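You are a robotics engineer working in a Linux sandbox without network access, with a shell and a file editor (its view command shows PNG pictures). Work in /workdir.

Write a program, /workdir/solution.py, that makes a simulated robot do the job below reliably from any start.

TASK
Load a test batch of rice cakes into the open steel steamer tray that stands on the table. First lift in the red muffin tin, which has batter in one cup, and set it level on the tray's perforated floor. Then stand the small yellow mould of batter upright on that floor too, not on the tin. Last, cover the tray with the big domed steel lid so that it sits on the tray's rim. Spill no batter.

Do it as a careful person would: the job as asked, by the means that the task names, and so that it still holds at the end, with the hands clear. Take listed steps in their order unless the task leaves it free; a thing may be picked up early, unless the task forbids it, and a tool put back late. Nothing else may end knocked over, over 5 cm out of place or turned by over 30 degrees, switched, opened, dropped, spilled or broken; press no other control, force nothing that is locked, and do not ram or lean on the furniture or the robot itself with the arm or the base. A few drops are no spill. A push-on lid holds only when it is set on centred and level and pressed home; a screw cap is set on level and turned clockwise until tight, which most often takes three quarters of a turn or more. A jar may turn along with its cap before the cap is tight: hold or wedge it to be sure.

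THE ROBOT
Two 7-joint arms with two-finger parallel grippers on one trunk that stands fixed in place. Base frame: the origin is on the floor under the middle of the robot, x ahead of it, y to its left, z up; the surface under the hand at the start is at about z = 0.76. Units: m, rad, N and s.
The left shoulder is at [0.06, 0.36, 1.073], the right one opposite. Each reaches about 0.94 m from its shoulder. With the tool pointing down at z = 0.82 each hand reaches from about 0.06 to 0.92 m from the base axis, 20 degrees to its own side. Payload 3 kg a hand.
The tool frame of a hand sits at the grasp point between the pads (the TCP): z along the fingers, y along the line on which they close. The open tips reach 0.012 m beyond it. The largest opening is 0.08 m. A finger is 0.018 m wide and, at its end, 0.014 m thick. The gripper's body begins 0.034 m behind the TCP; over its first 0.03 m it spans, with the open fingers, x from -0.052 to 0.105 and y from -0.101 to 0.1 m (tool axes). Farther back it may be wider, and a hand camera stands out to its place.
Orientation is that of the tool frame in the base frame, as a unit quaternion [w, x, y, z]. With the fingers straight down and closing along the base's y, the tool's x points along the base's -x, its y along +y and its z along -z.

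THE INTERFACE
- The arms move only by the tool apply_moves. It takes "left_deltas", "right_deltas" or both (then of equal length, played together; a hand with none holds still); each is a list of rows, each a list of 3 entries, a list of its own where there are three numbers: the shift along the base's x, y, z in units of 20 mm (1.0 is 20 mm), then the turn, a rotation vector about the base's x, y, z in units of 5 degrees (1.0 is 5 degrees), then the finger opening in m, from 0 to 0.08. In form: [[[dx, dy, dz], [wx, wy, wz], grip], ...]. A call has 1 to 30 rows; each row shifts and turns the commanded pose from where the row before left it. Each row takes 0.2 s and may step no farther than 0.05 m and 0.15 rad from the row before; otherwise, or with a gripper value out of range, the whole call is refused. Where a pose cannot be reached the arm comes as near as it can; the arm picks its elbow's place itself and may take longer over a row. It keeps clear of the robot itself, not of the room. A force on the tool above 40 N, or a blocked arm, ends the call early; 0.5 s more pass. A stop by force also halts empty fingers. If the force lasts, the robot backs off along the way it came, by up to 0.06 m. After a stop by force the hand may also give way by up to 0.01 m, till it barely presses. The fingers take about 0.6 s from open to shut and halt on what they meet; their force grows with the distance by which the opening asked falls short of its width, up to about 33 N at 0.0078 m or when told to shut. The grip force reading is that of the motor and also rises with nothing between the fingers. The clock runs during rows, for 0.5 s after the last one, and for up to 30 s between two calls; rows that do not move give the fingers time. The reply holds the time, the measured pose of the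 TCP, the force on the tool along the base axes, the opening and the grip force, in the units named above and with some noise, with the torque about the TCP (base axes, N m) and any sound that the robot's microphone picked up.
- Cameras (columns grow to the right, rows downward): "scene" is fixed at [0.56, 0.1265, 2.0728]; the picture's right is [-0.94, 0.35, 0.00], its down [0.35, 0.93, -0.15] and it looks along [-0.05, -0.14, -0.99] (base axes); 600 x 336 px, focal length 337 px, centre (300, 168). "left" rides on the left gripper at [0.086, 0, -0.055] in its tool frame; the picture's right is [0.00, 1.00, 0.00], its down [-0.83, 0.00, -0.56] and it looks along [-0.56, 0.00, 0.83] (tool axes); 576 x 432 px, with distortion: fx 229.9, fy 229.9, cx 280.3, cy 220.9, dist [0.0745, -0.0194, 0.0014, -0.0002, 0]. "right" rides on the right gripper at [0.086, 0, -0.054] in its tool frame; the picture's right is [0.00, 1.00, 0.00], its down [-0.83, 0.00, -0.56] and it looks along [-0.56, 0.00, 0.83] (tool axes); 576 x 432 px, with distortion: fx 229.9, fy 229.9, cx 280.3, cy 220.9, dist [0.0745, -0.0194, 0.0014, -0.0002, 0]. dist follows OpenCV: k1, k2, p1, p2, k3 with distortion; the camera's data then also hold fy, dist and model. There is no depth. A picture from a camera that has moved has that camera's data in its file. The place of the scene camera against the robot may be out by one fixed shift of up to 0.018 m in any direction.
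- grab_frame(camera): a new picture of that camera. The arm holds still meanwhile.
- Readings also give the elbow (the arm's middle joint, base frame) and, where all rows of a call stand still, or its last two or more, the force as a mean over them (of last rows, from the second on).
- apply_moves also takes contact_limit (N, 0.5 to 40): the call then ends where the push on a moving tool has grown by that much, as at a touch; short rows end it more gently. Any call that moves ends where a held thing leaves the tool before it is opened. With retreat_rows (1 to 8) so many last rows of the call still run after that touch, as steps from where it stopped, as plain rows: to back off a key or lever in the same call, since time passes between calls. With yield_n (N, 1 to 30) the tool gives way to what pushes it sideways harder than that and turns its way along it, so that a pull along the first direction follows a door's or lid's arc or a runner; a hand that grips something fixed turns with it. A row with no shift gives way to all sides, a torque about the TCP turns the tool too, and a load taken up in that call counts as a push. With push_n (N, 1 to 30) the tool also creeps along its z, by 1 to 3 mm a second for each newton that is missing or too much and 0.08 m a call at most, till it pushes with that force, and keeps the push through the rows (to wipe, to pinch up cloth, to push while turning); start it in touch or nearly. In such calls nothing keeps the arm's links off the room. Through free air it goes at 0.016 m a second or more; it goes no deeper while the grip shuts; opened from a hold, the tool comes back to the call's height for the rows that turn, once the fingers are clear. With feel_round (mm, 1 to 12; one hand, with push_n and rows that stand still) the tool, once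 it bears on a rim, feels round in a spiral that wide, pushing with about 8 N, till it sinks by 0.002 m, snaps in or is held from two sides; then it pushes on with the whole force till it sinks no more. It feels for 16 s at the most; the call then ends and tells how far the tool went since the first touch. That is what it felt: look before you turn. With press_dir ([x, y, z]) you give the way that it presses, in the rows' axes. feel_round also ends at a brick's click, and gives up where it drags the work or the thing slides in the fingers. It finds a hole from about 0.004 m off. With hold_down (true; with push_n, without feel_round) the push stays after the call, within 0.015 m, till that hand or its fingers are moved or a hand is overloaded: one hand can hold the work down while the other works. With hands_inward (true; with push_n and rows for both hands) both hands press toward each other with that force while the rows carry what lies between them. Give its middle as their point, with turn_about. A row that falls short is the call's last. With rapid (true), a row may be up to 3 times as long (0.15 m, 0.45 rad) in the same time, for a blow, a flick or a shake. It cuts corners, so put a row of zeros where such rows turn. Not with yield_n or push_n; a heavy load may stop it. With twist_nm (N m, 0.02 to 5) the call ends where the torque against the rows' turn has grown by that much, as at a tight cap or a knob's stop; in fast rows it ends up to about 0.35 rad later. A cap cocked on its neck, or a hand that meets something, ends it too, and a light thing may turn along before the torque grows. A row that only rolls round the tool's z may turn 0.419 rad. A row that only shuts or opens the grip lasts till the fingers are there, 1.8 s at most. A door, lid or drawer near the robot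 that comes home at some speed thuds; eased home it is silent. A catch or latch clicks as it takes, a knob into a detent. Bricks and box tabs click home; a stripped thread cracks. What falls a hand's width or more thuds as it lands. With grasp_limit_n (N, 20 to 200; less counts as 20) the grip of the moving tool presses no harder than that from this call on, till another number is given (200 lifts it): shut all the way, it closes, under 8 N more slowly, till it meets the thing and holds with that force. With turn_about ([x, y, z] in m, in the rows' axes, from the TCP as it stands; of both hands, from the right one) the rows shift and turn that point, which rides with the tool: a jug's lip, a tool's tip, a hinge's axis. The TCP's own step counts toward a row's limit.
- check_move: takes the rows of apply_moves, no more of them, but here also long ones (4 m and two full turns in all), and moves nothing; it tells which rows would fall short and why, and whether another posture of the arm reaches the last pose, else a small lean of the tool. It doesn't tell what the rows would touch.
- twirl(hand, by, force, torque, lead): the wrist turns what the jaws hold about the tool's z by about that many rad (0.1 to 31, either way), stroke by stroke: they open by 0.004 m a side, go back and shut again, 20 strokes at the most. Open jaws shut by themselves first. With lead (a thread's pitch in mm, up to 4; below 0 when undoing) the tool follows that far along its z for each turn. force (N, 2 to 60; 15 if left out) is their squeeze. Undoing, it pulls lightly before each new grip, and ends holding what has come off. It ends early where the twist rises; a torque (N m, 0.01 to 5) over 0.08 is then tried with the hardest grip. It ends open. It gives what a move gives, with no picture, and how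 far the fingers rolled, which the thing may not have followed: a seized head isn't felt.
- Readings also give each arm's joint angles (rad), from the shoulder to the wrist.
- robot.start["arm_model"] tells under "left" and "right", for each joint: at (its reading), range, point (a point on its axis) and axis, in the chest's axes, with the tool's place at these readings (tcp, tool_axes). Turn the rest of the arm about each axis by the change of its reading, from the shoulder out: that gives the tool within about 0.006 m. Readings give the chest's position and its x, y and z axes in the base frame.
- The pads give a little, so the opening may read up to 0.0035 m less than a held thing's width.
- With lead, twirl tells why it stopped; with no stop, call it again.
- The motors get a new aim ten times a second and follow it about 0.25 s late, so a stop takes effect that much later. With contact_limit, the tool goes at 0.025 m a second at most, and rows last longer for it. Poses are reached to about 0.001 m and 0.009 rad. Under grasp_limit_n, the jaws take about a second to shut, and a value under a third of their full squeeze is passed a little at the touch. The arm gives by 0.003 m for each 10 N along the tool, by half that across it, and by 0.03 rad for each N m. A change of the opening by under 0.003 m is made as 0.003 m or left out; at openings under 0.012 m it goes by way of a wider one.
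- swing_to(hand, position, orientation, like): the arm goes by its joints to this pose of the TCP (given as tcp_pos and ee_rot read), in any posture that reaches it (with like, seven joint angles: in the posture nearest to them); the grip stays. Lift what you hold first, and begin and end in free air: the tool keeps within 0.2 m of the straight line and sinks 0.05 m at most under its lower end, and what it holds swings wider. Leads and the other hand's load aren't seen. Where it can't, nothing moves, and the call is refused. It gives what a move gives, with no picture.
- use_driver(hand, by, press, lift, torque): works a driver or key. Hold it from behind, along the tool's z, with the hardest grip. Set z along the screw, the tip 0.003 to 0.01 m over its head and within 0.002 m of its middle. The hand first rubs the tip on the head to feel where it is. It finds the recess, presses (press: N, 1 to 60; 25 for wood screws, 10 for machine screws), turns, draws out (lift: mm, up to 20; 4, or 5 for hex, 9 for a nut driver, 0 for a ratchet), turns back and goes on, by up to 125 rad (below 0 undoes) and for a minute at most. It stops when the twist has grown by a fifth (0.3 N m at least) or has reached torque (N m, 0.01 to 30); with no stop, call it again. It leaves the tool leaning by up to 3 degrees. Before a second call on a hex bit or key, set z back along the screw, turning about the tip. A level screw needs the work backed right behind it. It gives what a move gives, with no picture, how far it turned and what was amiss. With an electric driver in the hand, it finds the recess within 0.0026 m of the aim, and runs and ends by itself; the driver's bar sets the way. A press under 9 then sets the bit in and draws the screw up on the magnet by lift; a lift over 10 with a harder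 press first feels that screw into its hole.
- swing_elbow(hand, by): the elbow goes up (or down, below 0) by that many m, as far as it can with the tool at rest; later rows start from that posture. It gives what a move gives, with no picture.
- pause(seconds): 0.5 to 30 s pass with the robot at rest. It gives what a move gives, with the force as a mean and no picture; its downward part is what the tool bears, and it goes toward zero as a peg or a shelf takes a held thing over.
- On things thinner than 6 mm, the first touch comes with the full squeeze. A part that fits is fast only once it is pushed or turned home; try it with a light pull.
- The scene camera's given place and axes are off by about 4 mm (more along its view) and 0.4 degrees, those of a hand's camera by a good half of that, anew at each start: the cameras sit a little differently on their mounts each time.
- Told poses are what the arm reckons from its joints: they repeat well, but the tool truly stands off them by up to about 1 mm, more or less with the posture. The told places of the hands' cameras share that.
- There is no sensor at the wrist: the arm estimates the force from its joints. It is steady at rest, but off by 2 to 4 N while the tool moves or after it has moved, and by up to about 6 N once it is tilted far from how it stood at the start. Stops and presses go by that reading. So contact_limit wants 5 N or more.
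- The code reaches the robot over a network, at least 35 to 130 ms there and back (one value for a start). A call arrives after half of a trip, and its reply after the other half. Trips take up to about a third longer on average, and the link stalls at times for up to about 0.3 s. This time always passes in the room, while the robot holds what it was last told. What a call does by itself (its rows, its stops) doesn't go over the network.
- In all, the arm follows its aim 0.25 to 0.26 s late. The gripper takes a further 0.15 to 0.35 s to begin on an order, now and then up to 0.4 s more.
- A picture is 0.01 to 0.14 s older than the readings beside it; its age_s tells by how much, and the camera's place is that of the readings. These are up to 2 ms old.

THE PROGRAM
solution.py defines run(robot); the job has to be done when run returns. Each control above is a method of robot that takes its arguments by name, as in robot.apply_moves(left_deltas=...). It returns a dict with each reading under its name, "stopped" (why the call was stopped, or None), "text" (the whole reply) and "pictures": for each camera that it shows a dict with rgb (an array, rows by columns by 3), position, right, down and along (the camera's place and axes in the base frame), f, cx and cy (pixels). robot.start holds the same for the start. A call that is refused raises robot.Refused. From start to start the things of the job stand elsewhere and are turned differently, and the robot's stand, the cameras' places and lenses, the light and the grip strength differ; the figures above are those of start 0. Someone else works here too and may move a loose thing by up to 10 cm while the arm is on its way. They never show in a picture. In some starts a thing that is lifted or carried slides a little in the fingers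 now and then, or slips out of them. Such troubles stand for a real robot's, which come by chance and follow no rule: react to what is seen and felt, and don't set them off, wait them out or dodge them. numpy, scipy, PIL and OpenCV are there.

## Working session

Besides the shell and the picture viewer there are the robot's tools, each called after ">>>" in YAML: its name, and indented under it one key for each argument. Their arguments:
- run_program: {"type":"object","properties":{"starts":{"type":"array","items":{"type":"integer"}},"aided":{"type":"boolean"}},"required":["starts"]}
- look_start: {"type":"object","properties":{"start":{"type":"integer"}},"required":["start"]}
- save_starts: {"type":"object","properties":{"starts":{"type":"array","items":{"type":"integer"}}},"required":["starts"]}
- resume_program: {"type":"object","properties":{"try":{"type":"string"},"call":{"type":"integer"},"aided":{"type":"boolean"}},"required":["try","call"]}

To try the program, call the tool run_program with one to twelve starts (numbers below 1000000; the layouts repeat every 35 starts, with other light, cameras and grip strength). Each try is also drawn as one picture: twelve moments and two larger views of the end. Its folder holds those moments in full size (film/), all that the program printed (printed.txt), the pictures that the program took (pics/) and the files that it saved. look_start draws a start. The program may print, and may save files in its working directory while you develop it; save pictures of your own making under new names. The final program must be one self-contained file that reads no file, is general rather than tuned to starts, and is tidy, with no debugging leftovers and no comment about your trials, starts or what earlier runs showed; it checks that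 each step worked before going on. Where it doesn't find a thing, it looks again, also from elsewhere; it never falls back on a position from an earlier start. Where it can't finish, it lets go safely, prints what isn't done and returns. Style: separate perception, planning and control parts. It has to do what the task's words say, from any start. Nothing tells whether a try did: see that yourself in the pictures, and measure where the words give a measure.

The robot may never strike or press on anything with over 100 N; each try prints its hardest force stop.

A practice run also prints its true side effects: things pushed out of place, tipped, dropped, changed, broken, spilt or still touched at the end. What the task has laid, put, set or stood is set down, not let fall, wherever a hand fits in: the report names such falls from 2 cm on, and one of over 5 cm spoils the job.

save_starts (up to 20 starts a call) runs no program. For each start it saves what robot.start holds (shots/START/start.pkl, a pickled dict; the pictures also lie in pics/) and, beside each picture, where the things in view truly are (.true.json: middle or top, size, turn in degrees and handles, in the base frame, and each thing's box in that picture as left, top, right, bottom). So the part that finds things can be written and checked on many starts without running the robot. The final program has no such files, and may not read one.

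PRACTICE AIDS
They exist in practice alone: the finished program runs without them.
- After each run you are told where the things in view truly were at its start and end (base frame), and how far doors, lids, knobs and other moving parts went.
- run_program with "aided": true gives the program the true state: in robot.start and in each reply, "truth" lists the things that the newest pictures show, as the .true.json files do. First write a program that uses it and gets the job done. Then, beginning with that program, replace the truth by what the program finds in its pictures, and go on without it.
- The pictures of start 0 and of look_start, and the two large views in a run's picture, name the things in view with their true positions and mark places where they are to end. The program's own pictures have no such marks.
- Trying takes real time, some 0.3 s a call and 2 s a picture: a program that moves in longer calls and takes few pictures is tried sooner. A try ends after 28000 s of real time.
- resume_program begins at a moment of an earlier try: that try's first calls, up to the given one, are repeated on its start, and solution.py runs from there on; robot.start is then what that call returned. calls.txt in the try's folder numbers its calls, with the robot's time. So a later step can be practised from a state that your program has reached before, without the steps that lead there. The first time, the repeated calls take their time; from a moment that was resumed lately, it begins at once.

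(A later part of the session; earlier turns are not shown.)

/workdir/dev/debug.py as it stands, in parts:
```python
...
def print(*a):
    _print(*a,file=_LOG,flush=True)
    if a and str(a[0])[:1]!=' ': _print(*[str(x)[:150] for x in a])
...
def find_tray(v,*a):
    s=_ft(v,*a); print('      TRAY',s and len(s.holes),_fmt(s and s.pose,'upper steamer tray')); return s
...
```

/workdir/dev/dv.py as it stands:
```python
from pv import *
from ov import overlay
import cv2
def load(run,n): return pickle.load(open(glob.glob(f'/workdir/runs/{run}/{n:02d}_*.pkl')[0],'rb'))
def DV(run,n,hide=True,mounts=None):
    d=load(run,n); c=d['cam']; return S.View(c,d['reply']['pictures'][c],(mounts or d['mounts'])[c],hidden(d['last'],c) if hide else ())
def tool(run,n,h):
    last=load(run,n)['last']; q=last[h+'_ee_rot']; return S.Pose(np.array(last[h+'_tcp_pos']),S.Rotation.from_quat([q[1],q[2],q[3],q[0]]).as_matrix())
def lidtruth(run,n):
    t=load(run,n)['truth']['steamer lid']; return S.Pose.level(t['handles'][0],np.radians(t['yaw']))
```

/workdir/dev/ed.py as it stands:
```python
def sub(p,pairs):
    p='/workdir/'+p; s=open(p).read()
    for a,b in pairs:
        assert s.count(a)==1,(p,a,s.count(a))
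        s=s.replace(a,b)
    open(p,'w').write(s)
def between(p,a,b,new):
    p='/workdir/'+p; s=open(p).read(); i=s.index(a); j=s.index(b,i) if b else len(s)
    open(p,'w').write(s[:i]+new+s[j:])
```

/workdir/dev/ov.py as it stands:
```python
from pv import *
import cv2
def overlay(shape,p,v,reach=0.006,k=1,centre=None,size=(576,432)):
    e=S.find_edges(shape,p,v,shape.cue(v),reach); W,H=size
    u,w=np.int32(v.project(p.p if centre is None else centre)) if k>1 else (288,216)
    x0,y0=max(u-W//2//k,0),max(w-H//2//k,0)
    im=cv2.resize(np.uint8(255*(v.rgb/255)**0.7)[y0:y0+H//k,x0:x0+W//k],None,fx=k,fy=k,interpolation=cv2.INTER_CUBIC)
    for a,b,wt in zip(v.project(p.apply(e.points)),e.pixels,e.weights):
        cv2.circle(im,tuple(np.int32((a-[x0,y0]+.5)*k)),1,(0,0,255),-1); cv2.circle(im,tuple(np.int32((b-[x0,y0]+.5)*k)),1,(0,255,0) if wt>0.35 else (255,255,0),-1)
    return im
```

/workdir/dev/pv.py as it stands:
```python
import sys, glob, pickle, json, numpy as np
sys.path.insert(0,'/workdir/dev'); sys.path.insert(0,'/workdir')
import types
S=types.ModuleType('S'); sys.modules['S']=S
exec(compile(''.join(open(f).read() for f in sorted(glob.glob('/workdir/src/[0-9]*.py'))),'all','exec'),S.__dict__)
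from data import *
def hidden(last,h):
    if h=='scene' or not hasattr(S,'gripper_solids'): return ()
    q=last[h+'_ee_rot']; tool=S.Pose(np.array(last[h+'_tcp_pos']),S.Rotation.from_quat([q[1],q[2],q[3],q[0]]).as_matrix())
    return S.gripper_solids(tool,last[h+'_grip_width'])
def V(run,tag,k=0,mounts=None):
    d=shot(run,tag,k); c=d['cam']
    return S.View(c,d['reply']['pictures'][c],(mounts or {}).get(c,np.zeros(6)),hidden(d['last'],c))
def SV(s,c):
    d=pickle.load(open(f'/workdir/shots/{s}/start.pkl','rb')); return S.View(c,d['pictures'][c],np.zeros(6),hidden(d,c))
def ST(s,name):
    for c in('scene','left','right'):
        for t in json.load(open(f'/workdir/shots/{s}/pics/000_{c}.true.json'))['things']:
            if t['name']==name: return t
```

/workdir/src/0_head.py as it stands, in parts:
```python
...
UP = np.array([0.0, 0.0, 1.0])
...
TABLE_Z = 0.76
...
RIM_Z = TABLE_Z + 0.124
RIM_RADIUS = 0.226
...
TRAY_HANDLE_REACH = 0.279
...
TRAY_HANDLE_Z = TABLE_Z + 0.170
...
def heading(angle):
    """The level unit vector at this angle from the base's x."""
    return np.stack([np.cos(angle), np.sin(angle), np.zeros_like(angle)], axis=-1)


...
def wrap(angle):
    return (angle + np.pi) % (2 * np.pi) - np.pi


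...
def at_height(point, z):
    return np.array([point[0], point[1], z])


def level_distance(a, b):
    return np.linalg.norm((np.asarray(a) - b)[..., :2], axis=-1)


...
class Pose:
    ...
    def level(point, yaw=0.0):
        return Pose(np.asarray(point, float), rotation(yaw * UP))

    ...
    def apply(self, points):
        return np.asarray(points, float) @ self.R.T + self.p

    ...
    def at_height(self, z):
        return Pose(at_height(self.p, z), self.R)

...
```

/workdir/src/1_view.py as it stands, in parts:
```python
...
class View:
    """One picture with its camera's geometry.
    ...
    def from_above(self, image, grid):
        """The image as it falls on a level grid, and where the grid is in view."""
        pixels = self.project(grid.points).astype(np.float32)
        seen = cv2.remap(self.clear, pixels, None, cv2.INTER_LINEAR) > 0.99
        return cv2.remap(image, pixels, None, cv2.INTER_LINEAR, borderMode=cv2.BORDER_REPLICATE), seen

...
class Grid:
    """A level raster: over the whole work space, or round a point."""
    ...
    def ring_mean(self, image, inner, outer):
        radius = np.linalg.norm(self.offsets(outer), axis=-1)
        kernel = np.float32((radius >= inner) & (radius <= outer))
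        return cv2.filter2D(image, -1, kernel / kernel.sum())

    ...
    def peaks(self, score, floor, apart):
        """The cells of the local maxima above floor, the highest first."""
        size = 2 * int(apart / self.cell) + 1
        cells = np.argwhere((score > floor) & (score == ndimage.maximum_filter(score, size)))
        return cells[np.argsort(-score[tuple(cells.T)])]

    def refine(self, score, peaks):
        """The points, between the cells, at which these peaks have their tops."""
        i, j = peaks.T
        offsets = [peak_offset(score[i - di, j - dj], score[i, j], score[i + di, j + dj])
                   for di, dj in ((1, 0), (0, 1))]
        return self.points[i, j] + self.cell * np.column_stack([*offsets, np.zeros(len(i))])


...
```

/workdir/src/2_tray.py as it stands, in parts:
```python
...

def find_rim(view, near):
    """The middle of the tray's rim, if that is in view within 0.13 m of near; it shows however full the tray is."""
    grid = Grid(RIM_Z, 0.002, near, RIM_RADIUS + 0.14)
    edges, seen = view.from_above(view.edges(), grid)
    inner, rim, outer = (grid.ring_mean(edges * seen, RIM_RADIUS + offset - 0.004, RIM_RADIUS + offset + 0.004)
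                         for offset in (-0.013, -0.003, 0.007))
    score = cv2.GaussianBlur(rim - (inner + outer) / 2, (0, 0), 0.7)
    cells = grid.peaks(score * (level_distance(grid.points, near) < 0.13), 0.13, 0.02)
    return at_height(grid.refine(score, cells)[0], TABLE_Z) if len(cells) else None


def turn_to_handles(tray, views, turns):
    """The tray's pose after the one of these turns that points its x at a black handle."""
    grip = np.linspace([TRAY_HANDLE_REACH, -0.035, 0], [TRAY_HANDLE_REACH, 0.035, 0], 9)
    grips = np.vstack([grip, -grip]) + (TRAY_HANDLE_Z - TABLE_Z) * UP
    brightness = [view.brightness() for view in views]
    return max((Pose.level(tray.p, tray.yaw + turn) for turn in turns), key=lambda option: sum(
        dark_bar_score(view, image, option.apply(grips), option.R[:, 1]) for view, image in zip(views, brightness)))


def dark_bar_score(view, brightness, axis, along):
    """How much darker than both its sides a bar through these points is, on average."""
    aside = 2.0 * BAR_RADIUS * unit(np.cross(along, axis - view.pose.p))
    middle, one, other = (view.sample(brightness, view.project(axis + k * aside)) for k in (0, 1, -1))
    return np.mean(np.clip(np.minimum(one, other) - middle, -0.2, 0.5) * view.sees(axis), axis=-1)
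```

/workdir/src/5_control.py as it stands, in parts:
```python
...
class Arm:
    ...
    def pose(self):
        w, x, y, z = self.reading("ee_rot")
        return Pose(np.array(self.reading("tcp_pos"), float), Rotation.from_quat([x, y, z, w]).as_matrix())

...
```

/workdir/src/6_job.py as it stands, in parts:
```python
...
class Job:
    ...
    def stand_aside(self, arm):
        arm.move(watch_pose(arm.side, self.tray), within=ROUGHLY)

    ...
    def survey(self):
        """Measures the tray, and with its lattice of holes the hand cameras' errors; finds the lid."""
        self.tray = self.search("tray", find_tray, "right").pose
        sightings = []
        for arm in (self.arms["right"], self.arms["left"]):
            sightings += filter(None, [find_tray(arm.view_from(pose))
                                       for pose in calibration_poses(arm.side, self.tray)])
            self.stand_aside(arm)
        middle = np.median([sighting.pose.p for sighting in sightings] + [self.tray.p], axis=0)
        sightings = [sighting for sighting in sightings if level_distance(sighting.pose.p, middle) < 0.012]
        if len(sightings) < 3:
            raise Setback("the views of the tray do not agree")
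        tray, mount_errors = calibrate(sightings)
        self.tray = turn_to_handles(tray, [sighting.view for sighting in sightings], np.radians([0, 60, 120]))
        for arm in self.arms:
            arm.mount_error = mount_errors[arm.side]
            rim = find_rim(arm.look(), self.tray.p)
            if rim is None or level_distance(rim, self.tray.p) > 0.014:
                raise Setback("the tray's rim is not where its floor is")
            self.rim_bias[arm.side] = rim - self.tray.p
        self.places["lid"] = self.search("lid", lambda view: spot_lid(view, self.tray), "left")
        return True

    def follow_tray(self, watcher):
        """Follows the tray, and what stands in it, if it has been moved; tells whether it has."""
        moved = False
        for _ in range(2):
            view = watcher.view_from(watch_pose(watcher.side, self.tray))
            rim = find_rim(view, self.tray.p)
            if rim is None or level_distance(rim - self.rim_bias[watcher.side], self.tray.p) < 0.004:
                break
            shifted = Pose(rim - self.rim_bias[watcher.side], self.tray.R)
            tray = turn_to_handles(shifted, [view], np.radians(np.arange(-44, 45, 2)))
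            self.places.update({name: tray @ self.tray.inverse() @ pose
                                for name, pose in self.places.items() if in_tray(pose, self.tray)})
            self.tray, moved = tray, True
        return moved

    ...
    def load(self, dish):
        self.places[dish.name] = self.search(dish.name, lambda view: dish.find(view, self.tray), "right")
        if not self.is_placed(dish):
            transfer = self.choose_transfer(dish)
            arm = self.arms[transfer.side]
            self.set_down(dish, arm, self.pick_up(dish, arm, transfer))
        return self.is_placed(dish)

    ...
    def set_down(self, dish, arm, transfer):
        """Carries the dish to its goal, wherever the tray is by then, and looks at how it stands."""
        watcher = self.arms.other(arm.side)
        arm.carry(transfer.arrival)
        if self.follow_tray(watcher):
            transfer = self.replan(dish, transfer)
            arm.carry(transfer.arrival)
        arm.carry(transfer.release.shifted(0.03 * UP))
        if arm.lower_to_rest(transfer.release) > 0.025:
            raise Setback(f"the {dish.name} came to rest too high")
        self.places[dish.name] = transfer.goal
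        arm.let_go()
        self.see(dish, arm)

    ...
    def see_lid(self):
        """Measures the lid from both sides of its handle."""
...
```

>>> run_program:
  starts: [1206,1050]
  aided: true

```text
start 1206: the program ran to its end; ended at 157 s after 104 calls; force stops 0; side effects: none; picture: runs/022_start1206/film.png
truly, at the start (base frame, m): spare muffin tin middle [0.36, -0.23, 0.776], turned 0.0 degrees; upper steamer tray top [0.72, -0.05, 0.763], turned -70.0 degrees; puto mould middle [0.254, 0.074, 0.775], turned -161.0 degrees; steamer lid middle [0.47, 0.35, 0.874], turned -90.0 degrees; rim of the upper steamer tray top [0.72, -0.05, 0.866], turned -78.0 degrees; upper steamer tray middle [0.72, -0.05, 0.85], turned -70.0 degrees
truly, at the end (base frame, m): steamer lid middle [0.721, -0.049, 0.984], turned -32.0 degrees; anthurium leaf middle [0.912, -0.404, 1.012], turned to 0.1 degrees (shut -25.0, open 35.0); anthurium flower middle [0.976, -0.457, 1.108], turned to 0.0 degrees (shut -25.0, open 35.0); anthurium flower middle [1.035, -0.328, 1.143], turned to -0.0 degrees (shut -25.0, open 35.0); anthurium leaf middle [0.94, -0.473, 0.93], turned to 0.1 degrees (shut -25.0, open 35.0); part-topped muffin tin middle [0.64, -0.502, 0.776], turned 127.0 degrees
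truly, parts that move: anthurium leaf turns from -25 (shut) to 35 (open) degrees: 0 at the start, 0 to 0 on the way, 0 at the end; anthurium leaf turns from -25 (shut) to 35 (open) degrees: 0.1 at the start, 0.1 to 0.1 on the way, 0.1 at the end; anthurium leaf turns from -25 (shut) to 35 (open) degrees: 0 at the start, 0 to 0 on the way, 0 at the end; anthurium leaf turns from -25 (shut) to 35 (open) degrees: 0 at the start, 0 to 0 on the way, 0 at the end; anthurium flower turns from -25 (shut) to 35 (open) degrees: -0 at the start, -0 to -0 on the way, -0 at the end; anthurium leaf turns from -25 (shut) to 35 (open) degrees: 0.1 at the start, 0.1 to 0.1 on the way, 0.1 at the end; anthurium leaf turns from -25 (shut) to 35 (open) degrees: 0.1 at the start, 0.1 to 0.1 on the way, 0.1 at the end; anthurium flower turns from -25 (shut) to 35 (open) degrees: 0 at the start, 0 to 0 on the way, 0 at the end
Done: the tin and the mould stand in the tray, and the lid sits on its rim.

start 1050: the program ran to its end; ended at 200 s after 125 calls; force stops 0; side effects: none; picture: runs/022_start1050/film.png
truly, at the start (base frame, m): spare muffin tin middle [0.36, -0.28, 0.776], turned 0.0 degrees; upper steamer tray top [0.72, -0.1, 0.763], turned -70.0 degrees; puto mould middle [0.265, 0.008, 0.775], turned -127.0 degrees; steamer lid middle [0.47, 0.3, 0.874], turned -90.0 degrees; rim of the upper steamer tray top [0.72, -0.1, 0.866], turned -78.0 degrees; upper steamer tray middle [0.72, -0.1, 0.85], turned -70.0 degrees
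truly, at the end (base frame, m): steamer lid middle [0.722, -0.098, 0.984], turned -35.0 degrees; anthurium leaf middle [0.912, -0.454, 1.012], turned to 0.1 degrees (shut -25.0, open 35.0); anthurium flower middle [0.976, -0.507, 1.108], turned to 0.0 degrees (shut -25.0, open 35.0); part-topped muffin tin middle [0.64, -0.552, 0.776], turned 127.0 degrees; anthurium flower middle [1.035, -0.378, 1.143], turned to -0.0 degrees (shut -25.0, open 35.0)
truly, parts that move: anthurium leaf turns from -25 (shut) to 35 (open) degrees: 0.1 at the start, 0.1 to 0.1 on the way, 0.1 at the end; anthurium leaf turns from -25 (shut) to 35 (open) degrees: 0 at the start, 0 to 0 on the way, 0 at the end; anthurium leaf turns from -25 (shut) to 35 (open) degrees: 0 at the start, 0 to 0 on the way, 0 at the end; anthurium flower turns from -25 (shut) to 35 (open) degrees: -0 at the start, -0 to -0 on the way, -0 at the end; anthurium leaf turns from -25 (shut) to 35 (open) degrees: 0.1 at the start, 0.1 to 0.1 on the way, 0.1 at the end; anthurium leaf turns from -25 (shut) to 35 (open) degrees: 0.1 at the start, 0.1 to 0.1 on the way, 0.1 at the end; anthurium flower turns from -25 (shut) to 35 (open) degrees: 0 at the start, 0 to 0 on the way, 0 at the end; anthurium leaf turns from -25 (shut) to 35 (open) degrees: 0.1 at the start, 0.1 to 0.1 on the way, 0.1 at the end
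While covering the tray with the lid: it slipped out of the fingers.
Done: the tin and the mould stand in the tray, and the lid sits on its rim.
```

```bash
cd /workdir; for r in 022_start1206 022_start1050; do echo $r; grep -E "RIM|CAL|While|FIT r lid" runs/$r/log.txt | cut -c1-190; done; python dev/rep.py 022; echo; for r in runs/019* runs/020*; do echo $r $(grep RIM $r/log.txt | sed -E 's/.*RIM ([lr]).*ERR \[([-0-9.]+), ([-0-9.]+).*/\1(\2,\3)/' | tr '\n' ' '); done
```

```text
022_start1206
      CAL [0.7211, -0.0504, 0.76] yaw -10.0 tilt 0.00 up [0.0, 0.0] ERR [1.1, -0.4, -0.0] {'left': [0.8, 0.3, 0.4, 0.6, 0.9, 0.0], 'right': [0.8, 4.9, -0.2, 0.2, 4.0, 1.8]}
      RIM left [0.7195, -0.0468, 0.76] yaw 0.0 tilt 0.00 up [0.0, 0.0] ERR [-0.5, 3.2, 0.0]
      RIM right [0.7249, -0.0594, 0.76] yaw 0.0 tilt 0.00 up [0.0, 0.0] ERR [4.9, -9.4, 0.0]
      RIM left [0.7217, -0.0508, 0.76] yaw 0.0 tilt 0.00 up [0.0, 0.0] ERR [1.7, -0.8, -0.0]
      RIM left [0.7213, -0.0509, 0.76] yaw 0.0 tilt 0.00 up [0.0, 0.0] ERR [1.3, -0.9, -0.0]
      RIM left [0.7215, -0.051, 0.76] yaw 0.0 tilt 0.00 up [0.0, 0.0] ERR [1.5, -1.0, -0.0]
      RIM left [0.7213, -0.0504, 0.76] yaw 0.0 tilt 0.00 up [0.0, 0.0] ERR [1.3, -0.4, -0.0]
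      RIM right [0.7149, -0.045, 0.76] yaw 0.0 tilt 0.00 up [0.0, 0.0] ERR [-5.1, 5.0, -0.0]
      RIM right [0.7142, -0.0442, 0.76] yaw 0.0 tilt 0.00 up [0.0, 0.0] ERR [-5.8, 5.8, -0.0]
      FIT r lid 2 sup 0.99 [0.4708, 0.3497, 0.9778] yaw 89.9 tilt 0.00 up [0.0, 0.0] ERR [0.8, -0.3, -0.2] skirtERR [0.8, -0.3]
      FIT r lid 1 sup 0.97 [0.471, 0.3527, 0.978] yaw 89.9 tilt 0.00 up [0.0, 0.0] ERR [1.0, 2.7, -0.0] skirtERR [1.0, 2.7]
      RIM right [0.7211, -0.0492, 0.76] yaw 0.0 tilt 0.00 up [0.0, 0.0] ERR [1.1, 0.8, -0.0]
      RIM right [0.7194, -0.0479, 0.76] yaw 0.0 tilt 0.00 up [0.0, 0.0] ERR [-0.6, 2.1, -0.0]
      RIM right None
      FIT r lid 1 sup 0.99 [0.7221, -0.0512, 1.1188] yaw -31.7 tilt 0.81 up [0.79, -0.2] ERR [0.1, -1.2, -0.2] skirtERR [-0.9, -4.6]
      FIT r lid 1 sup 0.93 [0.7221, -0.0512, 1.1188] yaw -31.7 tilt 1.34 up [0.09, -1.33] ERR [0.1, -1.2, -0.2] skirtERR [1.8, -0.3]
      FIT r lid 1 sup 0.99 [0.7213, -0.0483, 1.1184] yaw -31.8 tilt 1.33 up [0.81, 1.05] ERR [1.3, -0.3, -0.6] skirtERR [-1.8, -4.3]
      FIT r lid 1 sup 0.87 [0.7213, -0.0483, 1.1184] yaw -31.8 tilt 0.14 up [0.12, -0.07] ERR [1.3, -0.3, -0.6] skirtERR [0.8, -0.1]
      FIT r lid 3 sup 1.00 [0.7209, -0.0489, 1.0874] yaw -32.0 tilt 0.06 up [-0.04, 0.05] ERR [-0.1, 0.1, -0.6] skirtERR [0.1, -0.1]
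022_start1050
      CAL [0.7202, -0.1005, 0.76] yaw -10.1 tilt 0.00 up [0.0, 0.0] ERR [0.2, -0.5, -0.0] {'left': [0.7, 0.3, -2.4, -1.1, -1.8, 2.1], 'right': [-0.0, 1.5, 1.5, -3.4, 0.2, 0.0]}
      RIM left [0.7188, -0.0977, 0.76] yaw 0.0 tilt 0.00 up [0.0, 0.0] ERR [-1.2, 2.3, 0.0]
      RIM right [0.7167, -0.1047, 0.76] yaw 0.0 tilt 0.00 up [0.0, 0.0] ERR [-3.3, -4.7, 0.0]
      RIM left [0.7202, -0.0988, 0.76] yaw 0.0 tilt 0.00 up [0.0, 0.0] ERR [0.2, 1.2, -0.0]
      RIM left [0.7201, -0.0998, 0.76] yaw 0.0 tilt 0.00 up [0.0, 0.0] ERR [0.1, 0.2, -0.0]
      RIM left [0.7201, -0.1001, 0.76] yaw 0.0 tilt 0.00 up [0.0, 0.0] ERR [0.1, -0.1, -0.0]
      RIM left [0.7203, -0.0999, 0.76] yaw 0.0 tilt 0.00 up [0.0, 0.0] ERR [0.3, 0.1, -0.0]
      RIM right [0.7202, -0.1005, 0.76] yaw 0.0 tilt 0.00 up [0.0, 0.0] ERR [0.2, -0.5, -0.0]
      FIT r lid 2 sup 0.99 [0.4701, 0.3007, 0.9777] yaw 89.9 tilt 0.00 up [0.0, 0.0] ERR [0.1, 0.7, -0.3] skirtERR [0.1, 0.7]
      FIT r lid 1 sup 1.00 [0.4701, 0.3008, 0.9775] yaw 89.7 tilt 0.00 up [0.0, 0.0] ERR [0.1, 0.8, -0.5] skirtERR [0.1, 0.8]
While covering the tray with the lid: it slipped out of the fingers.
      RIM right [0.721, -0.1008, 0.76] yaw 0.0 tilt 0.00 up [0.0, 0.0] ERR [1.0, -0.8, -0.0]
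      FIT r lid 2 sup 0.99 [0.4693, 0.3001, 0.9777] yaw 89.8 tilt 0.00 up [0.0, 0.0] ERR [0.3, 0.1, -0.3] skirtERR [0.3, 0.1]
      FIT r lid 1 sup 1.00 [0.47, 0.301, 0.9775] yaw 89.9 tilt 0.00 up [0.0, 0.0] ERR [1.0, 1.0, -0.5] skirtERR [1.0, 1.0]
      RIM right [0.723, -0.1032, 0.76] yaw 0.0 tilt 0.00 up [0.0, 0.0] ERR [3.0, -3.2, -0.0]
      RIM right [0.7222, -0.0964, 0.76] yaw 0.0 tilt 0.00 up [0.0, 0.0] ERR [2.2, 3.6, -0.0]
      RIM right [0.7214, -0.0966, 0.76] yaw 0.0 tilt 0.00 up [0.0, 0.0] ERR [1.4, 3.4, -0.0]
      FIT r lid 1 sup 0.99 [0.7222, -0.0955, 1.1216] yaw -34.5 tilt 0.74 up [0.72, -0.15] ERR [-0.8, 0.5, -0.4] skirtERR [-3.6, -5.2]
      FIT r lid 1 sup 0.90 [0.7222, -0.0955, 1.1216] yaw -34.5 tilt 1.64 up [-0.28, -1.62] ERR [-0.8, 0.5, -0.4] skirtERR [0.2, 0.4]
      FIT r lid 1 sup 0.99 [0.7223, -0.0959, 1.121] yaw -34.5 tilt 1.43 up [0.7, 1.24] ERR [-0.7, 1.1, -1.0] skirtERR [-3.4, -5.7]
      FIT r lid 1 sup 0.93 [0.7223, -0.0959, 1.121] yaw -34.5 tilt 0.31 up [-0.27, -0.16] ERR [-0.7, 1.1, -1.0] skirtERR [0.3, -0.3]
      FIT r lid 3 sup 1.00 [0.7221, -0.0977, 1.0874] yaw -34.7 tilt 0.23 up [0.18, 0.14] ERR [0.1, 0.3, -0.6] skirtERR [-0.6, -0.2]
022_start1050 t=199.5 tinw=[0.0303, 0.0281] cal=[0.2, -0.5, -0.0]  trayMoved=[0.0, 0.0] | n tin [12, -32] z0.779 t0 | mould [-35, 101] z0.778 t0 | r lid [2, 2] z0.984 t0
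      121.7 l STOP at [0.4697, 0.3014, 1.0134] w0.0 eld thing left the tool; the commanded pose is now the 
      121.7 While covering the tray with the lid: it slipped out of the fingers.
022_start1206 t=156.8 tinw=[0.0304, 0.0286] cal=[1.1, -0.4, -0.0] rimNone lid:0.87 trayMoved=[0.0, 0.0] | n tin [13, -31] z0.779 t0 | mould [-34, 97] z0.778 t0 | r lid [1, 1] z0.984 t0

runs/019_start10 l(-0.7,3.0) r(-2.3,-2.1) l(0.8,0.1) l(1.1,-0.3) l(1.1,0.1) l(0.6,0.1) r(0.2,0.0) r(2.4,-2.0) RIM right None
runs/019_start11 l(-1.1,3.0) r(0.4,-6.3) l(2.3,-0.4) l(1.7,-0.5) l(1.4,-0.4) l(1.4,0.3) r(-1.4,1.1) r(3.2,-1.6) r(1.2,3.9) r(0.9,4.4)
runs/019_start19 l(-1.4,3.9) r(-1.0,-4.7) l(0.8,0.8) l(0.4,0.6) l(0.3,0.8) l(0.1,0.5) r(-1.0,0.8) r(1.9,-0.7) r(0.6,3.8)
runs/019_start23 l(-2.0,2.5) r(-1.7,-5.2) l(0.8,-1.4) l(0.1,-1.5) l(0.2,-1.4) l(0.4,-1.3) l(0.2,-1.5) l(0.4,-1.2) r(0.5,-0.1) r(2.4,-2.6) r(1.5,2.1)
runs/019_start24 l(0.1,1.5) r(-2.0,-5.3) l(1.0,-1.0) l(0.3,-0.6) l(0.7,-0.6) l(0.5,0.2) r(-1.6,-1.6) r(2.6,-2.2) RIM right None
runs/019_start27 l(-1.5,3.3) r(-0.9,-4.7) l(0.5,-1.2) l(1.0,-1.2) l(1.0,-1.3) l(0.7,-1.2) l(0.8,-1.1) l(0.8,-1.2) l(0.5,-1.5) r(0.2,-1.0) r(-0.4,-1.4) r(0.4,-1.8) r(0.2,1.0)
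runs/019_start28 l(-1.2,3.7) r(-2.0,-4.5) l(0.6,-0.6) l(0.6,-0.3) l(0.4,-0.4) l(0.9,-0.4) r(0.2,-1.1) r(3.4,-3.0) r(4.1,-2.4) r(2.4,2.9) r(2.6,2.5)
runs/019_start3 l(-1.0,5.4) r(-1.2,-2.8) l(0.2,0.1) l(0.7,0.1) l(0.6,-0.1) l(0.4,0.3) r(-1.6,1.6) r(1.7,0.3) r(0.4,4.0)
runs/019_start31 l(0.2,3.8) r(-2.5,-3.8) l(1.2,0.7) l(1.9,-0.1) l(1.3,0.5) l(1.0,0.2) r(1.2,0.7) r(4.0,-2.3) r(3.5,2.9)
runs/019_start4 l(-1.4,3.7) r(-1.6,-3.9) l(2.0,0.5) l(1.4,-0.2) l(1.0,-0.1) l(1.7,0.9) r(0.3,-0.0) r(1.4,-0.3) r(1.6,2.6)
runs/019_start7 l(-2.2,4.0) r(-1.5,-3.3) l(0.1,-0.3) l(0.1,-0.7) l(-0.0,-0.4) l(0.0,-0.3) r(-2.1,0.9) r(1.1,-1.0) r(0.0,3.4)
runs/019_start8 l(-1.1,2.1) r(-2.5,-7.6) l(1.6,-1.4) l(2.5,-1.9) l(2.6,-1.5) l(2.3,-1.3) r(2.1,-1.7) r(4.5,-3.2) r(3.6,2.2)
runs/020_start27 l(-1.5,2.3) r(-2.2,-6.8) l(0.8,-0.8) l(0.6,-1.2) l(0.7,-0.9) l(1.1,-1.3) l(0.7,-1.3) r(-0.8,-0.6) r(0.8,-0.5) r(1.4,2.4)
runs/020_start7 l(-2.3,3.8) r(-2.6,-4.2) l(0.3,0.3) l(0.4,-1.0) l(-0.0,-0.2) l(-0.1,-0.2) r(-1.3,1.3) r(1.4,0.0) RIM right None
```

```bash
cd /workdir/dev; cat > e7.py <<'E'
from dv import *
import time,re
from multiprocessing import Pool
def one(f):
    d=pickle.load(open(f,'rb')); c=d['cam']
    v=S.View(c,d['reply']['pictures'][c],d['mounts'][c],hidden(d['last'],c))
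    t=d['truth']['upper steamer tray']; q=np.array(t['top'][:2])
    t0=time.time(); s=S.find_tray(v); dt=time.time()-t0
    return f, c, (None if s is None else (len(s.holes),np.round((s.pose.p[:2]-q)*1000,1).tolist())), dt
fs=sorted(f for r in('019','020','022') for f in glob.glob(f'/workdir/runs/{r}_*/*follow_tray*.pkl'))
with Pool(8) as p: R=p.map(one,fs)
run=None
for f,c,r,dt in R:
    a=f.split('/')[-2]
    if a!=run: print('\n'+a,end=' '); run=a
    tag=f.split('/')[-1]; k='T' if 'choose' in tag else 'S' if 'set_down' in tag else 'B' if 'bring' in tag else 'C'
    print(f'{k}{c[0]}{r}'.replace(' ',''),end=' ')
print(np.mean([r[3] for r in R]))
E
nproc; OMP_NUM_THREADS=1 python e7.py
```

```text
2

019_start10 Tl(90,[0.6,-0.8]) Sl(86,[0.5,-1.0]) Tl(42,[0.3,-1.1]) Sl(42,[0.5,-0.7]) CrNone BrNone BrNone 
019_start11 Tl(89,[2.0,-1.0]) Sl(84,[0.7,-1.0]) Tl(40,[0.4,-1.2]) Sl(38,[0.4,-0.7]) CrNone Br(19,[2.4,-1.7]) BrNone BrNone 
019_start19 Tl(89,[0.4,0.2]) Sl(87,[0.1,0.5]) Tl(36,[0.2,0.1]) Sl(43,[-0.3,-0.2]) CrNone BrNone BrNone 
019_start23 Tl(90,[0.3,-1.7]) Tl(90,[-0.5,-1.5]) Tl(90,[-0.5,-1.5]) Sl(86,[-0.5,-1.4]) Tl(39,[-0.5,-1.8]) Sl(37,[-0.4,-1.7]) CrNone BrNone BrNone 
019_start24 Tl(91,[1.8,-3.4]) Sl(83,[1.6,-2.9]) Tl(43,[1.2,-2.6]) Sl(44,[1.4,-2.3]) CrNone BrNone BrNone 
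019_start27 Tl(94,[-0.4,-1.1]) Tl(94,[-0.3,-1.2]) Tl(94,[-0.2,-1.1]) Tl(94,[-0.3,-0.8]) Sl(88,[-0.4,-0.7]) Tl(42,[-0.5,-1.0]) Sl(38,[-0.6,-1.4]) CrNone CrNone BrNone BrNone 
019_start28 Tl(90,[1.0,0.3]) Sl(86,[0.4,0.6]) Tl(42,[0.2,0.3]) Sl(39,[0.7,-0.1]) CrNone BrNone BrNone Br(16,[1.5,-0.5]) BrNone 
019_start3 Tl(92,[0.2,1.6]) Sl(85,[0.1,1.7]) Tl(41,[0.2,1.3]) Sl(39,[-0.0,1.4]) CrNone BrNone BrNone 
019_start31 Tl(89,[1.7,0.5]) Sl(84,[1.6,0.3]) Tl(40,[1.4,-0.1]) Sl(40,[1.2,-0.1]) CrNone BrNone BrNone 
019_start4 Tl(88,[1.3,0.3]) Sl(84,[0.3,-0.2]) Tl(39,[-0.2,-0.6]) Sl(38,[-0.1,-0.2]) CrNone BrNone BrNone 
019_start7 Tl(90,[-0.6,0.2]) Sl(85,[-0.8,0.1]) Tl(45,[-1.0,-0.3]) Sl(41,[-0.4,-0.0]) CrNone BrNone BrNone 
019_start8 Tl(93,[0.4,-2.2]) Sl(85,[0.5,-2.0]) Tl(44,[0.5,-2.2]) Sl(42,[0.5,-2.1]) Cr(19,[0.3,-4.9]) BrNone BrNone 
020_start27 Tl(94,[-0.4,-1.1]) Tl(94,[-0.6,-1.5]) Sl(83,[-0.4,-1.5]) Tl(41,[-0.5,-1.7]) Sl(40,[-0.5,-1.7]) CrNone Br(22,[-0.4,-2.2]) BrNone 
020_start7 Tl(90,[-0.5,0.6]) Sl(84,[-0.8,-0.4]) Tl(45,[-1.4,-0.8]) Sl(42,[-0.6,-0.4]) CrNone BrNone BrNone 
022_start1050 Tl(92,[0.0,0.5]) Sl(85,[-0.2,-0.7]) Tl(42,[-0.4,-1.1]) Sl(42,[-0.1,-1.7]) CrNone CrNone BrNone BrNone BrNone 
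022_start1206 Tl(91,[1.5,-1.0]) Sl(85,[1.1,-1.0]) Tl(43,[0.8,-1.5]) Sl(43,[1.4,-0.8]) CrNone CrNone BrNone BrNone Br(15,[33.5,-4.4]) 3.386924454144069
```

```bash
cd /workdir/dev; cat > e8.py <<'E'
from dv import *
def scores(view,near):
    grid = S.Grid(S.RIM_Z, 0.002, near, S.RIM_RADIUS + 0.14)
    edges, seen = view.from_above(view.edges(), grid)
    inner, rim, outer = (grid.ring_mean(edges * seen, S.RIM_RADIUS + offset - 0.004, S.RIM_RADIUS + offset + 0.004) for offset in (-0.013, -0.003, 0.007))
    score = cv2.GaussianBlur(rim - (inner + outer) / 2, (0, 0), 0.7)
    d=S.level_distance(grid.points, near)
    cells=grid.peaks(score*(d<0.13),0.02,0.004)
    far=[c for c in cells if d[tuple(c)]>0.018]
    return score[d<0.015].max(), score[tuple(far[0])], d[tuple(far[0])]
run=None
for f in sorted(f for r in('019','020','022') for f in glob.glob(f'/workdir/runs/{r}_*/*follow_tray*.pkl')):
    d=pickle.load(open(f,'rb')); c=d['cam']
    v=S.View(c,d['reply']['pictures'][c],d['mounts'][c],hidden(d['last'],c))
    q=np.array([*d['truth']['upper steamer tray']['top'][:2],0.76])
    a=f.split('/')[-2]
    if a!=run: print('\n'+a,end=' '); run=a
    tag=f.split('/')[-1]; k='T' if 'choose' in tag else 'S' if 'set_down' in tag else 'B' if 'bring' in tag else 'C'
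    t,fa,dd=scores(v,q); print(f'{k}{c[0]} {t:.2f}/{fa:.2f}',end=' ')
E
python e8.py
```

```text
019_start10 Tl 0.30/0.05 Sl 0.24/0.06 Tl 0.30/0.06 Sl 0.24/0.06 Cr 0.25/0.07 Br 0.25/0.08 Br 0.13/0.10 
019_start11 Tl 0.31/0.09 Sl 0.28/0.07 Tl 0.31/0.07 Sl 0.26/0.08 Cr 0.19/0.08 Br 0.24/0.07 Br 0.15/0.11 Br 0.14/0.10 
019_start19 Tl 0.29/0.08 Sl 0.27/0.07 Tl 0.33/0.07 Sl 0.23/0.07 Cr 0.26/0.07 Br 0.27/0.06 Br 0.16/0.10 
019_start23 Tl 0.30/0.07 Tl 0.29/0.07 Tl 0.30/0.07 Sl 0.25/0.08 Tl 0.32/0.06 Sl 0.23/0.07 Cr 0.27/0.08 Br 0.25/0.07 Br 0.16/0.09 
019_start24 Tl 0.30/0.06 Sl 0.27/0.07 Tl 0.32/0.06 Sl 0.27/0.07 Cr 0.17/0.13 Br 0.21/0.07 Br 0.13/0.07 
019_start27 Tl 0.29/0.05 Tl 0.29/0.05 Tl 0.30/0.06 Tl 0.29/0.05 Sl 0.26/0.06 Tl 0.29/0.05 Sl 0.23/0.07 Cr 0.33/0.07 Cr 0.32/0.08 Br 0.34/0.08 Br 0.16/0.10 
019_start28 Tl 0.28/0.09 Sl 0.25/0.09 Tl 0.30/0.08 Sl 0.23/0.08 Cr 0.22/0.08 Br 0.25/0.06 Br 0.23/0.07 Br 0.14/0.08 Br 0.15/0.09 
019_start3 Tl 0.30/0.09 Sl 0.25/0.07 Tl 0.31/0.11 Sl 0.24/0.07 Cr 0.24/0.07 Br 0.27/0.08 Br 0.13/0.10 
019_start31 Tl 0.30/0.08 Sl 0.25/0.07 Tl 0.31/0.06 Sl 0.26/0.07 Cr 0.22/0.07 Br 0.23/0.07 Br 0.15/0.10 
019_start4 Tl 0.33/0.08 Sl 0.28/0.07 Tl 0.31/0.06 Sl 0.27/0.07 Cr 0.28/0.07 Br 0.29/0.07 Br 0.16/0.10 
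019_start7 Tl 0.29/0.07 Sl 0.25/0.07 Tl 0.31/0.07 Sl 0.24/0.07 Cr 0.25/0.07 Br 0.26/0.07 Br 0.13/0.09 
019_start8 Tl 0.31/0.07 Sl 0.28/0.07 Tl 0.33/0.06 Sl 0.28/0.06 Cr 0.19/0.08 Br 0.20/0.07 Br 0.15/0.10 
020_start27 Tl 0.30/0.06 Tl 0.30/0.05 Sl 0.26/0.07 Tl 0.30/0.05 Sl 0.23/0.08 Cr 0.29/0.06 Br 0.31/0.07 Br 0.18/0.08 
020_start7 Tl 0.28/0.08 Sl 0.24/0.07 Tl 0.32/0.07 Sl 0.24/0.07 Cr 0.23/0.07 Br 0.25/0.07 Br 0.12/0.12 
022_start1050 Tl 0.33/0.07 Sl 0.29/0.07 Tl 0.32/0.06 Sl 0.27/0.08 Cr 0.22/0.08 Cr 0.23/0.08 Br 0.23/0.08 Br 0.15/0.08 Br 0.15/0.09 
022_start1206 Tl 0.31/0.06 Sl 0.25/0.08 Tl 0.32/0.07 Sl 0.24/0.08 Cr 0.22/0.07 Cr 0.23/0.08 Br 0.25/0.07 Br 0.25/0.07 Br 0.13/0.09 
```

```bash
cd /workdir/dev; rm -rf src_v2; cp -r ../src src_v2; cat > x2.py <<'E'
from ed import *
between('src/2_tray.py','def find_rim(view, near):','def turn_to_handles','''RIM_DOUBT = 0.016
FLOOR_DOUBT = 0.005


def find_rim(view, near):
    """The middle of the tray's rim, if that is in view within 0.13 m of near; farther off it has to show better."""
    grid = Grid(RIM_Z, 0.002, near, RIM_RADIUS + 0.14)
    edges, seen = view.from_above(view.edges(), grid)
    inner, rim, outer = (grid.ring_mean(edges * seen, RIM_RADIUS + offset - 0.004, RIM_RADIUS + offset + 0.004)
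                         for offset in (-0.013, -0.003, 0.007))
    score = cv2.GaussianBlur(rim - (inner + outer) / 2, (0, 0), 0.7)
    distance = level_distance(grid.points, near)
    cells = grid.peaks(score * np.where(distance < RIM_DOUBT, 1.6, distance < 0.13), 0.14, 0.02)
    return at_height(grid.refine(score, cells)[0], TABLE_Z) if len(cells) else None


def find_moved_tray(view, tray, rim_bias):
    """The tray's new pose, or None unless it is seen to have been moved.

    The rim shows however full the tray is, but its reflections make it a rough
    measure; the floor is taken instead where enough of it shows.
    """
    rim = find_rim(view, tray.p + rim_bias)
    if rim is None:
        return None
    middle, doubt = rim - rim_bias, RIM_DOUBT
    floor = find_tray(view)
    if floor is not None and len(floor.holes) >= 25 and level_distance(floor.pose.p, middle) < RIM_DOUBT:
        middle, doubt = floor.pose.p, FLOOR_DOUBT
    if level_distance(middle, tray.p) < doubt:
        return None
    return turn_to_handles(Pose(middle, tray.R), [view], np.radians(np.arange(-44, 45, 2)))


''')
sub('src/6_job.py',[('''            rim = find_rim(view, self.tray.p)
            if rim is None or level_distance(rim - self.rim_bias[watcher.side], self.tray.p) < 0.004:
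                break
            shifted = Pose(rim - self.rim_bias[watcher.side], self.tray.R)
            tray = turn_to_handles(shifted, [view], np.radians(np.arange(-44, 45, 2)))
''','''            tray = find_moved_tray(view, self.tray, self.rim_bias[watcher.side])
            if tray is None:
                break
'''),
('level_distance(rim, self.tray.p) > 0.014:','level_distance(rim, self.tray.p) > RIM_DOUBT:'),
('''            self.follow_tray(watcher)
        lid = self.see_lid()''','''            self.stand_aside(watcher)
            self.follow_tray(arm)
        lid = self.see_lid()''')])
E
python x2.py; cat > e9.py <<'E'
from dv import *
from multiprocessing import Pool
def one(run):
    bias={}; out=[]; rng=np.random.default_rng(1)
    for f in sorted(glob.glob(run+'/*.pkl')):
        tag=f.split('/')[-1]
        if not ('follow_tray' in tag or tag.endswith('_survey.pkl')): continue
        d=pickle.load(open(f,'rb')); c=d['cam']
        v=S.View(c,d['reply']['pictures'][c],d['mounts'][c],hidden(d['last'],c))
        if 'follow' not in tag:
            if np.any(d['mounts'][c]):
                tray=S.Pose(*d['tray']); bias[c]=S.find_rim(v,tray.p)-tray.p
            continue
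        q=np.array([*d['truth']['upper steamer tray']['top'][:2],0.76])
        k='T' if 'choose' in tag else 'S' if 'set_down' in tag else 'B' if 'bring' in tag else 'C'
        r=S.find_moved_tray(v,tray,bias[c])
        a=rng.uniform(0,6.28); off=rng.uniform(0.02,0.1)*S.heading(np.array(a))
        m=S.find_moved_tray(v,S.Pose.level(tray.p+off,tray.yaw+rng.uniform(-.3,.3)),bias[c])
        out.append(f"{k}{c[0]}:{'ok' if r is None else 'FALSE'}/"+('miss' if m is None else f"{S.level_distance(m.p,q)*1000:.0f},{np.degrees(S.wrap(m.yaw-tray.yaw)):.0f}"))
    return run.split('/')[-1]+' '+' '.join(out)
with Pool(2) as p:
    for l in p.imap(one,sorted(f for r in('019','020','022') for f in glob.glob(f'/workdir/runs/{r}_*'))): print(l,flush=True)
E
OMP_NUM_THREADS=1 python e9.py
```

```text
019_start10 Tl:ok/1,-24 Sl:ok/1,-21 Tl:ok/1,-24 Sl:ok/1,-5 Cr:ok/1,1 Br:ok/4,1 Br:ok/miss
019_start11 Tl:ok/2,4 Sl:ok/1,-35 Tl:ok/1,4 Sl:ok/1,1 Cr:ok/2,-9 Br:ok/3,1 Br:ok/4,1 Br:ok/miss
019_start19 Tl:ok/0,4 Sl:ok/1,-17 Tl:ok/0,4 Sl:ok/0,-15 Cr:ok/2,-1 Br:ok/2,1 Br:ok/4,-9
019_start23 Tl:ok/2,2 Tl:ok/2,1 Tl:ok/2,2 Sl:ok/2,-17 Tl:ok/2,1 Sl:ok/2,-5 Cr:ok/0,1 Br:ok/4,1 Br:ok/3,-9
019_start24 Tl:ok/4,-4 Sl:ok/3,-5 Tl:ok/3,-0 Sl:ok/3,1 Cr:ok/2,-9 Br:ok/3,-1 Br:ok/miss
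019_start27 Tl:ok/1,8 Tl:ok/1,-17 Tl:ok/1,-20 Tl:ok/1,9 Sl:ok/1,1 Tl:ok/1,9 Sl:ok/2,9 Cr:ok/1,-5 Cr:ok/2,-7 Br:ok/2,-6 Br:ok/1,-8
019_start28 Tl:ok/1,4 Sl:ok/1,-17 Tl:ok/0,2 Sl:ok/1,-13 Cr:ok/1,-1 Br:ok/3,1 Br:ok/5,1 Br:ok/3,-9 Br:ok/4,-9
019_start3 Tl:ok/2,-22 Sl:ok/2,-41 Tl:ok/1,-24 Sl:ok/1,-39 Cr:ok/2,-1 Br:ok/1,-1 Br:ok/miss
019_start31 Tl:ok/2,-26 Sl:ok/2,-21 Tl:ok/1,-24 Sl:ok/1,1 Cr:ok/1,-1 Br:ok/4,1 Br:ok/4,-1
019_start4 Tl:ok/1,2 Sl:ok/0,-33 Tl:ok/1,2 Sl:ok/0,1 Cr:ok/0,-1 Br:ok/2,1 Br:ok/3,-9
019_start7 Tl:ok/1,-56 Sl:ok/1,-17 Tl:ok/1,2 Sl:ok/0,-15 Cr:ok/2,-1 Br:ok/1,1 Br:ok/miss
019_start8 Tl:ok/2,-26 Sl:ok/2,-21 Tl:ok/2,-26 Sl:ok/2,-5 Cr:ok/3,1 Br:ok/5,1 Br:ok/5,-19
020_start27 Tl:ok/1,10 Tl:ok/2,-25 Sl:ok/2,-0 Tl:ok/2,9 Sl:ok/2,7 Cr:ok/1,-1 Br:ok/1,-7 Br:ok/3,-11
020_start7 Tl:ok/1,4 Sl:ok/1,-17 Tl:ok/2,2 Sl:ok/1,-15 Cr:ok/1,-1 Br:ok/2,1 Br:ok/33,37
022_start1050 Tl:ok/0,4 Sl:ok/1,-31 Tl:ok/1,4 Sl:ok/2,1 Cr:ok/1,-1 Cr:ok/1,1 Br:ok/5,1 Br:ok/4,-9 Br:ok/4,-9
022_start1206 Tl:ok/2,-4 Sl:ok/1,-17 Tl:ok/2,-4 Sl:ok/2,-15 Cr:ok/7,-19 Cr:ok/9,-19 Br:ok/1,1 Br:ok/4,3 Br:ok/miss
```

```bash
cd /workdir/dev; cat > x3.py <<'E'
from ed import *
between('src/2_tray.py','    middle, doubt = rim - rim_bias, RIM_DOUBT','def dark_bar_score','''    found, doubt = Pose(rim - rim_bias, tray.R), RIM_DOUBT
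    floor = find_tray(view)
    if floor is not None and len(floor.holes) >= 25 and level_distance(floor.pose.p, found.p) < RIM_DOUBT:
        least_turn = wrap(6 * (floor.pose.yaw - tray.yaw)) / 6
        found, doubt = Pose.level(floor.pose.p, tray.yaw + least_turn), FLOOR_DOUBT
    return found if level_distance(found.p, tray.p) > doubt else None


def turn_to_handles(tray, views):
    """Of the poses that fit the lattice, the one whose x points at a black handle."""
    grip = np.linspace([TRAY_HANDLE_REACH, -0.035, 0], [TRAY_HANDLE_REACH, 0.035, 0], 9)
    grips = np.vstack([grip, -grip]) + (TRAY_HANDLE_Z - TABLE_Z) * UP
    brightness = [view.brightness() for view in views]
    options = [Pose.level(tray.p, tray.yaw + turn) for turn in np.radians([0, 60, 120])]
    return max(options, key=lambda option: sum(
        dark_bar_score(view, image, option.apply(grips), option.R[:, 1]) for view, image in zip(views, brightness)))


''')
sub('src/6_job.py',[(', np.radians([0, 60, 120]))',')')])
E
python x3.py; OMP_NUM_THREADS=1 python e9.py; cat > e10.py <<'E'
from dv import *
for run in sorted(f for r in('019','020','022') for f in glob.glob(f'/workdir/runs/{r}_*')):
    fs=sorted(glob.glob(run+'/*.pkl')); vs=[]
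    for f in fs:
        d=pickle.load(open(f,'rb')); c=d['cam']
        if f.endswith('_survey.pkl'):
            if np.any(d['mounts'][c]): tray=S.Pose(*d['tray'])
            else: vs.append(S.View(c,d['reply']['pictures'][c],np.zeros(6),hidden(d['last'],c)))
    grip = np.linspace([S.TRAY_HANDLE_REACH, -0.035, 0], [S.TRAY_HANDLE_REACH, 0.035, 0], 9)
    grips = np.vstack([grip, -grip]) + (S.TRAY_HANDLE_Z - S.TABLE_Z) * S.UP
    sc=[[round(float(S.dark_bar_score(v,v.brightness(),o.apply(grips),o.R[:,1])),2) for v in vs] for o in [S.Pose.level(tray.p,tray.yaw+t) for t in np.radians([0,60,120])]]
    print(run[-12:],round(np.degrees(tray.yaw)),d['truth']['upper steamer tray']['yaw'],np.round(np.sum(sc,axis=1),2),sc[0])
E
python e10.py
```

```text
019_start10 Tl:ok/1,0 Sl:ok/1,0 Tl:ok/1,-0 Sl:ok/1,-0 Cr:ok/1,-7 Br:ok/4,-3 Br:ok/miss
019_start11 Tl:ok/2,-0 Sl:ok/1,-0 Tl:ok/1,-0 Sl:ok/1,-0 Cr:ok/2,-7 Br:ok/3,-3 Br:ok/4,9 Br:ok/miss
019_start19 Tl:ok/0,-0 Sl:ok/1,-0 Tl:ok/0,-0 Sl:ok/0,-0 Cr:ok/2,-7 Br:ok/2,-3 Br:ok/4,9
019_start23 Tl:ok/2,-0 Tl:ok/2,-0 Tl:ok/2,-0 Sl:ok/2,-0 Tl:ok/2,-0 Sl:ok/2,-0 Cr:ok/0,9 Br:ok/4,17 Br:ok/3,1
019_start24 Tl:ok/4,0 Sl:ok/3,0 Tl:ok/3,0 Sl:ok/3,0 Cr:ok/2,-7 Br:ok/3,-3 Br:ok/miss
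019_start27 Tl:ok/1,-0 Tl:ok/1,0 Tl:ok/1,-0 Tl:ok/1,-0 Sl:ok/1,0 Tl:ok/1,-0 Sl:ok/2,-0 Cr:ok/1,17 Cr:ok/2,1 Br:ok/2,16 Br:ok/1,4
019_start28 Tl:ok/1,0 Sl:ok/1,0 Tl:ok/0,-0 Sl:ok/1,-0 Cr:ok/1,-7 Br:ok/3,-3 Br:ok/5,9 Br:ok/3,17 Br:ok/4,1
019_start3 Tl:ok/2,0 Sl:ok/2,0 Tl:ok/1,-0 Sl:ok/1,-0 Cr:ok/2,-7 Br:ok/1,-3 Br:ok/miss
019_start31 Tl:ok/2,0 Sl:ok/2,0 Tl:ok/1,-0 Sl:ok/1,-0 Cr:ok/1,-7 Br:ok/4,-3 Br:ok/4,9
019_start4 Tl:ok/1,0 Sl:ok/0,-0 Tl:ok/1,-0 Sl:ok/0,-0 Cr:ok/0,-7 Br:ok/2,-3 Br:ok/3,9
019_start7 Tl:ok/1,0 Sl:ok/1,0 Tl:ok/1,-0 Sl:ok/0,0 Cr:ok/2,-7 Br:ok/1,-3 Br:ok/miss
019_start8 Tl:ok/2,-0 Sl:ok/2,-0 Tl:ok/2,-0 Sl:ok/2,-0 Cr:ok/3,-7 Br:ok/5,-3 Br:ok/5,9
020_start27 Tl:ok/1,-0 Tl:ok/2,-0 Sl:ok/2,0 Tl:ok/2,-0 Sl:ok/2,-0 Cr:ok/1,-3 Br:ok/1,9 Br:ok/3,17
020_start7 Tl:ok/1,0 Sl:ok/1,0 Tl:ok/2,-0 Sl:ok/1,0 Cr:ok/1,-7 Br:ok/2,-3 Br:ok/33,9
022_start1050 Tl:ok/0,-0 Sl:ok/1,-0 Tl:ok/1,-0 Sl:ok/2,-0 Cr:ok/1,-7 Cr:ok/1,-3 Br:ok/5,9 Br:ok/4,17 Br:ok/4,1
022_start1206 Tl:ok/2,-0 Sl:ok/1,-0 Tl:ok/2,-0 Sl:ok/2,-0 Cr:ok/7,-7 Cr:ok/9,-3 Br:ok/1,9 Br:ok/4,17 Br:ok/miss
/019_start10 110 -70.0 [ 0.61 -0.17  0.08] [0.03, 0.17, 0.39, 0.02]
/019_start11 110 -70.0 [ 0.66 -0.13 -0.16] [0.08, 0.03, 0.42, 0.13]
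/019_start19 110 -70.0 [0.59 0.1  0.12] [0.08, 0.0, 0.36, 0.15]
/019_start23 110 -70.0 [0.58 0.04 0.1 ] [0.06, 0.12, 0.33, 0.07]
/019_start24 110 -70.0 [ 0.56 -0.08 -0.11] [0.05, 0.13, 0.32, 0.06]
/019_start27 110 -70.0 [ 0.33  0.06 -0.17] [0.19, -0.06, 0.09, 0.11]
/019_start28 110 -70.0 [0.38 0.07 0.13] [0.05, 0.07, 0.17, 0.09]
s/019_start3 110 -70.0 [ 0.16 -0.16 -0.01] [-0.03, -0.03, 0.16, 0.06]
/019_start31 110 -70.0 [ 0.63 -0.15  0.01] [0.08, 0.07, 0.39, 0.09]
s/019_start4 110 -70.0 [ 0.59 -0.15 -0.24] [0.11, 0.0, 0.39, 0.09]
s/019_start7 110 -70.0 [0.25 0.1  0.11] [0.05, 0.05, 0.24, -0.09]
s/019_start8 110 -70.0 [ 0.66 -0.13 -0.19] [0.08, 0.0, 0.42, 0.16]
/020_start27 110 -70.0 [ 0.63  0.07 -0.18] [0.17, -0.06, 0.39, 0.13]
s/020_start7 110 -70.0 [0.22 0.08 0.11] [0.03, 0.01, 0.24, -0.06]
22_start1050 110 -70.0 [ 0.52 -0.14 -0.16] [0.07, 0.03, 0.32, 0.1]
22_start1206 110 -70.0 [ 0.52 -0.12  0.06] [0.06, -0.03, 0.37, 0.12]
```

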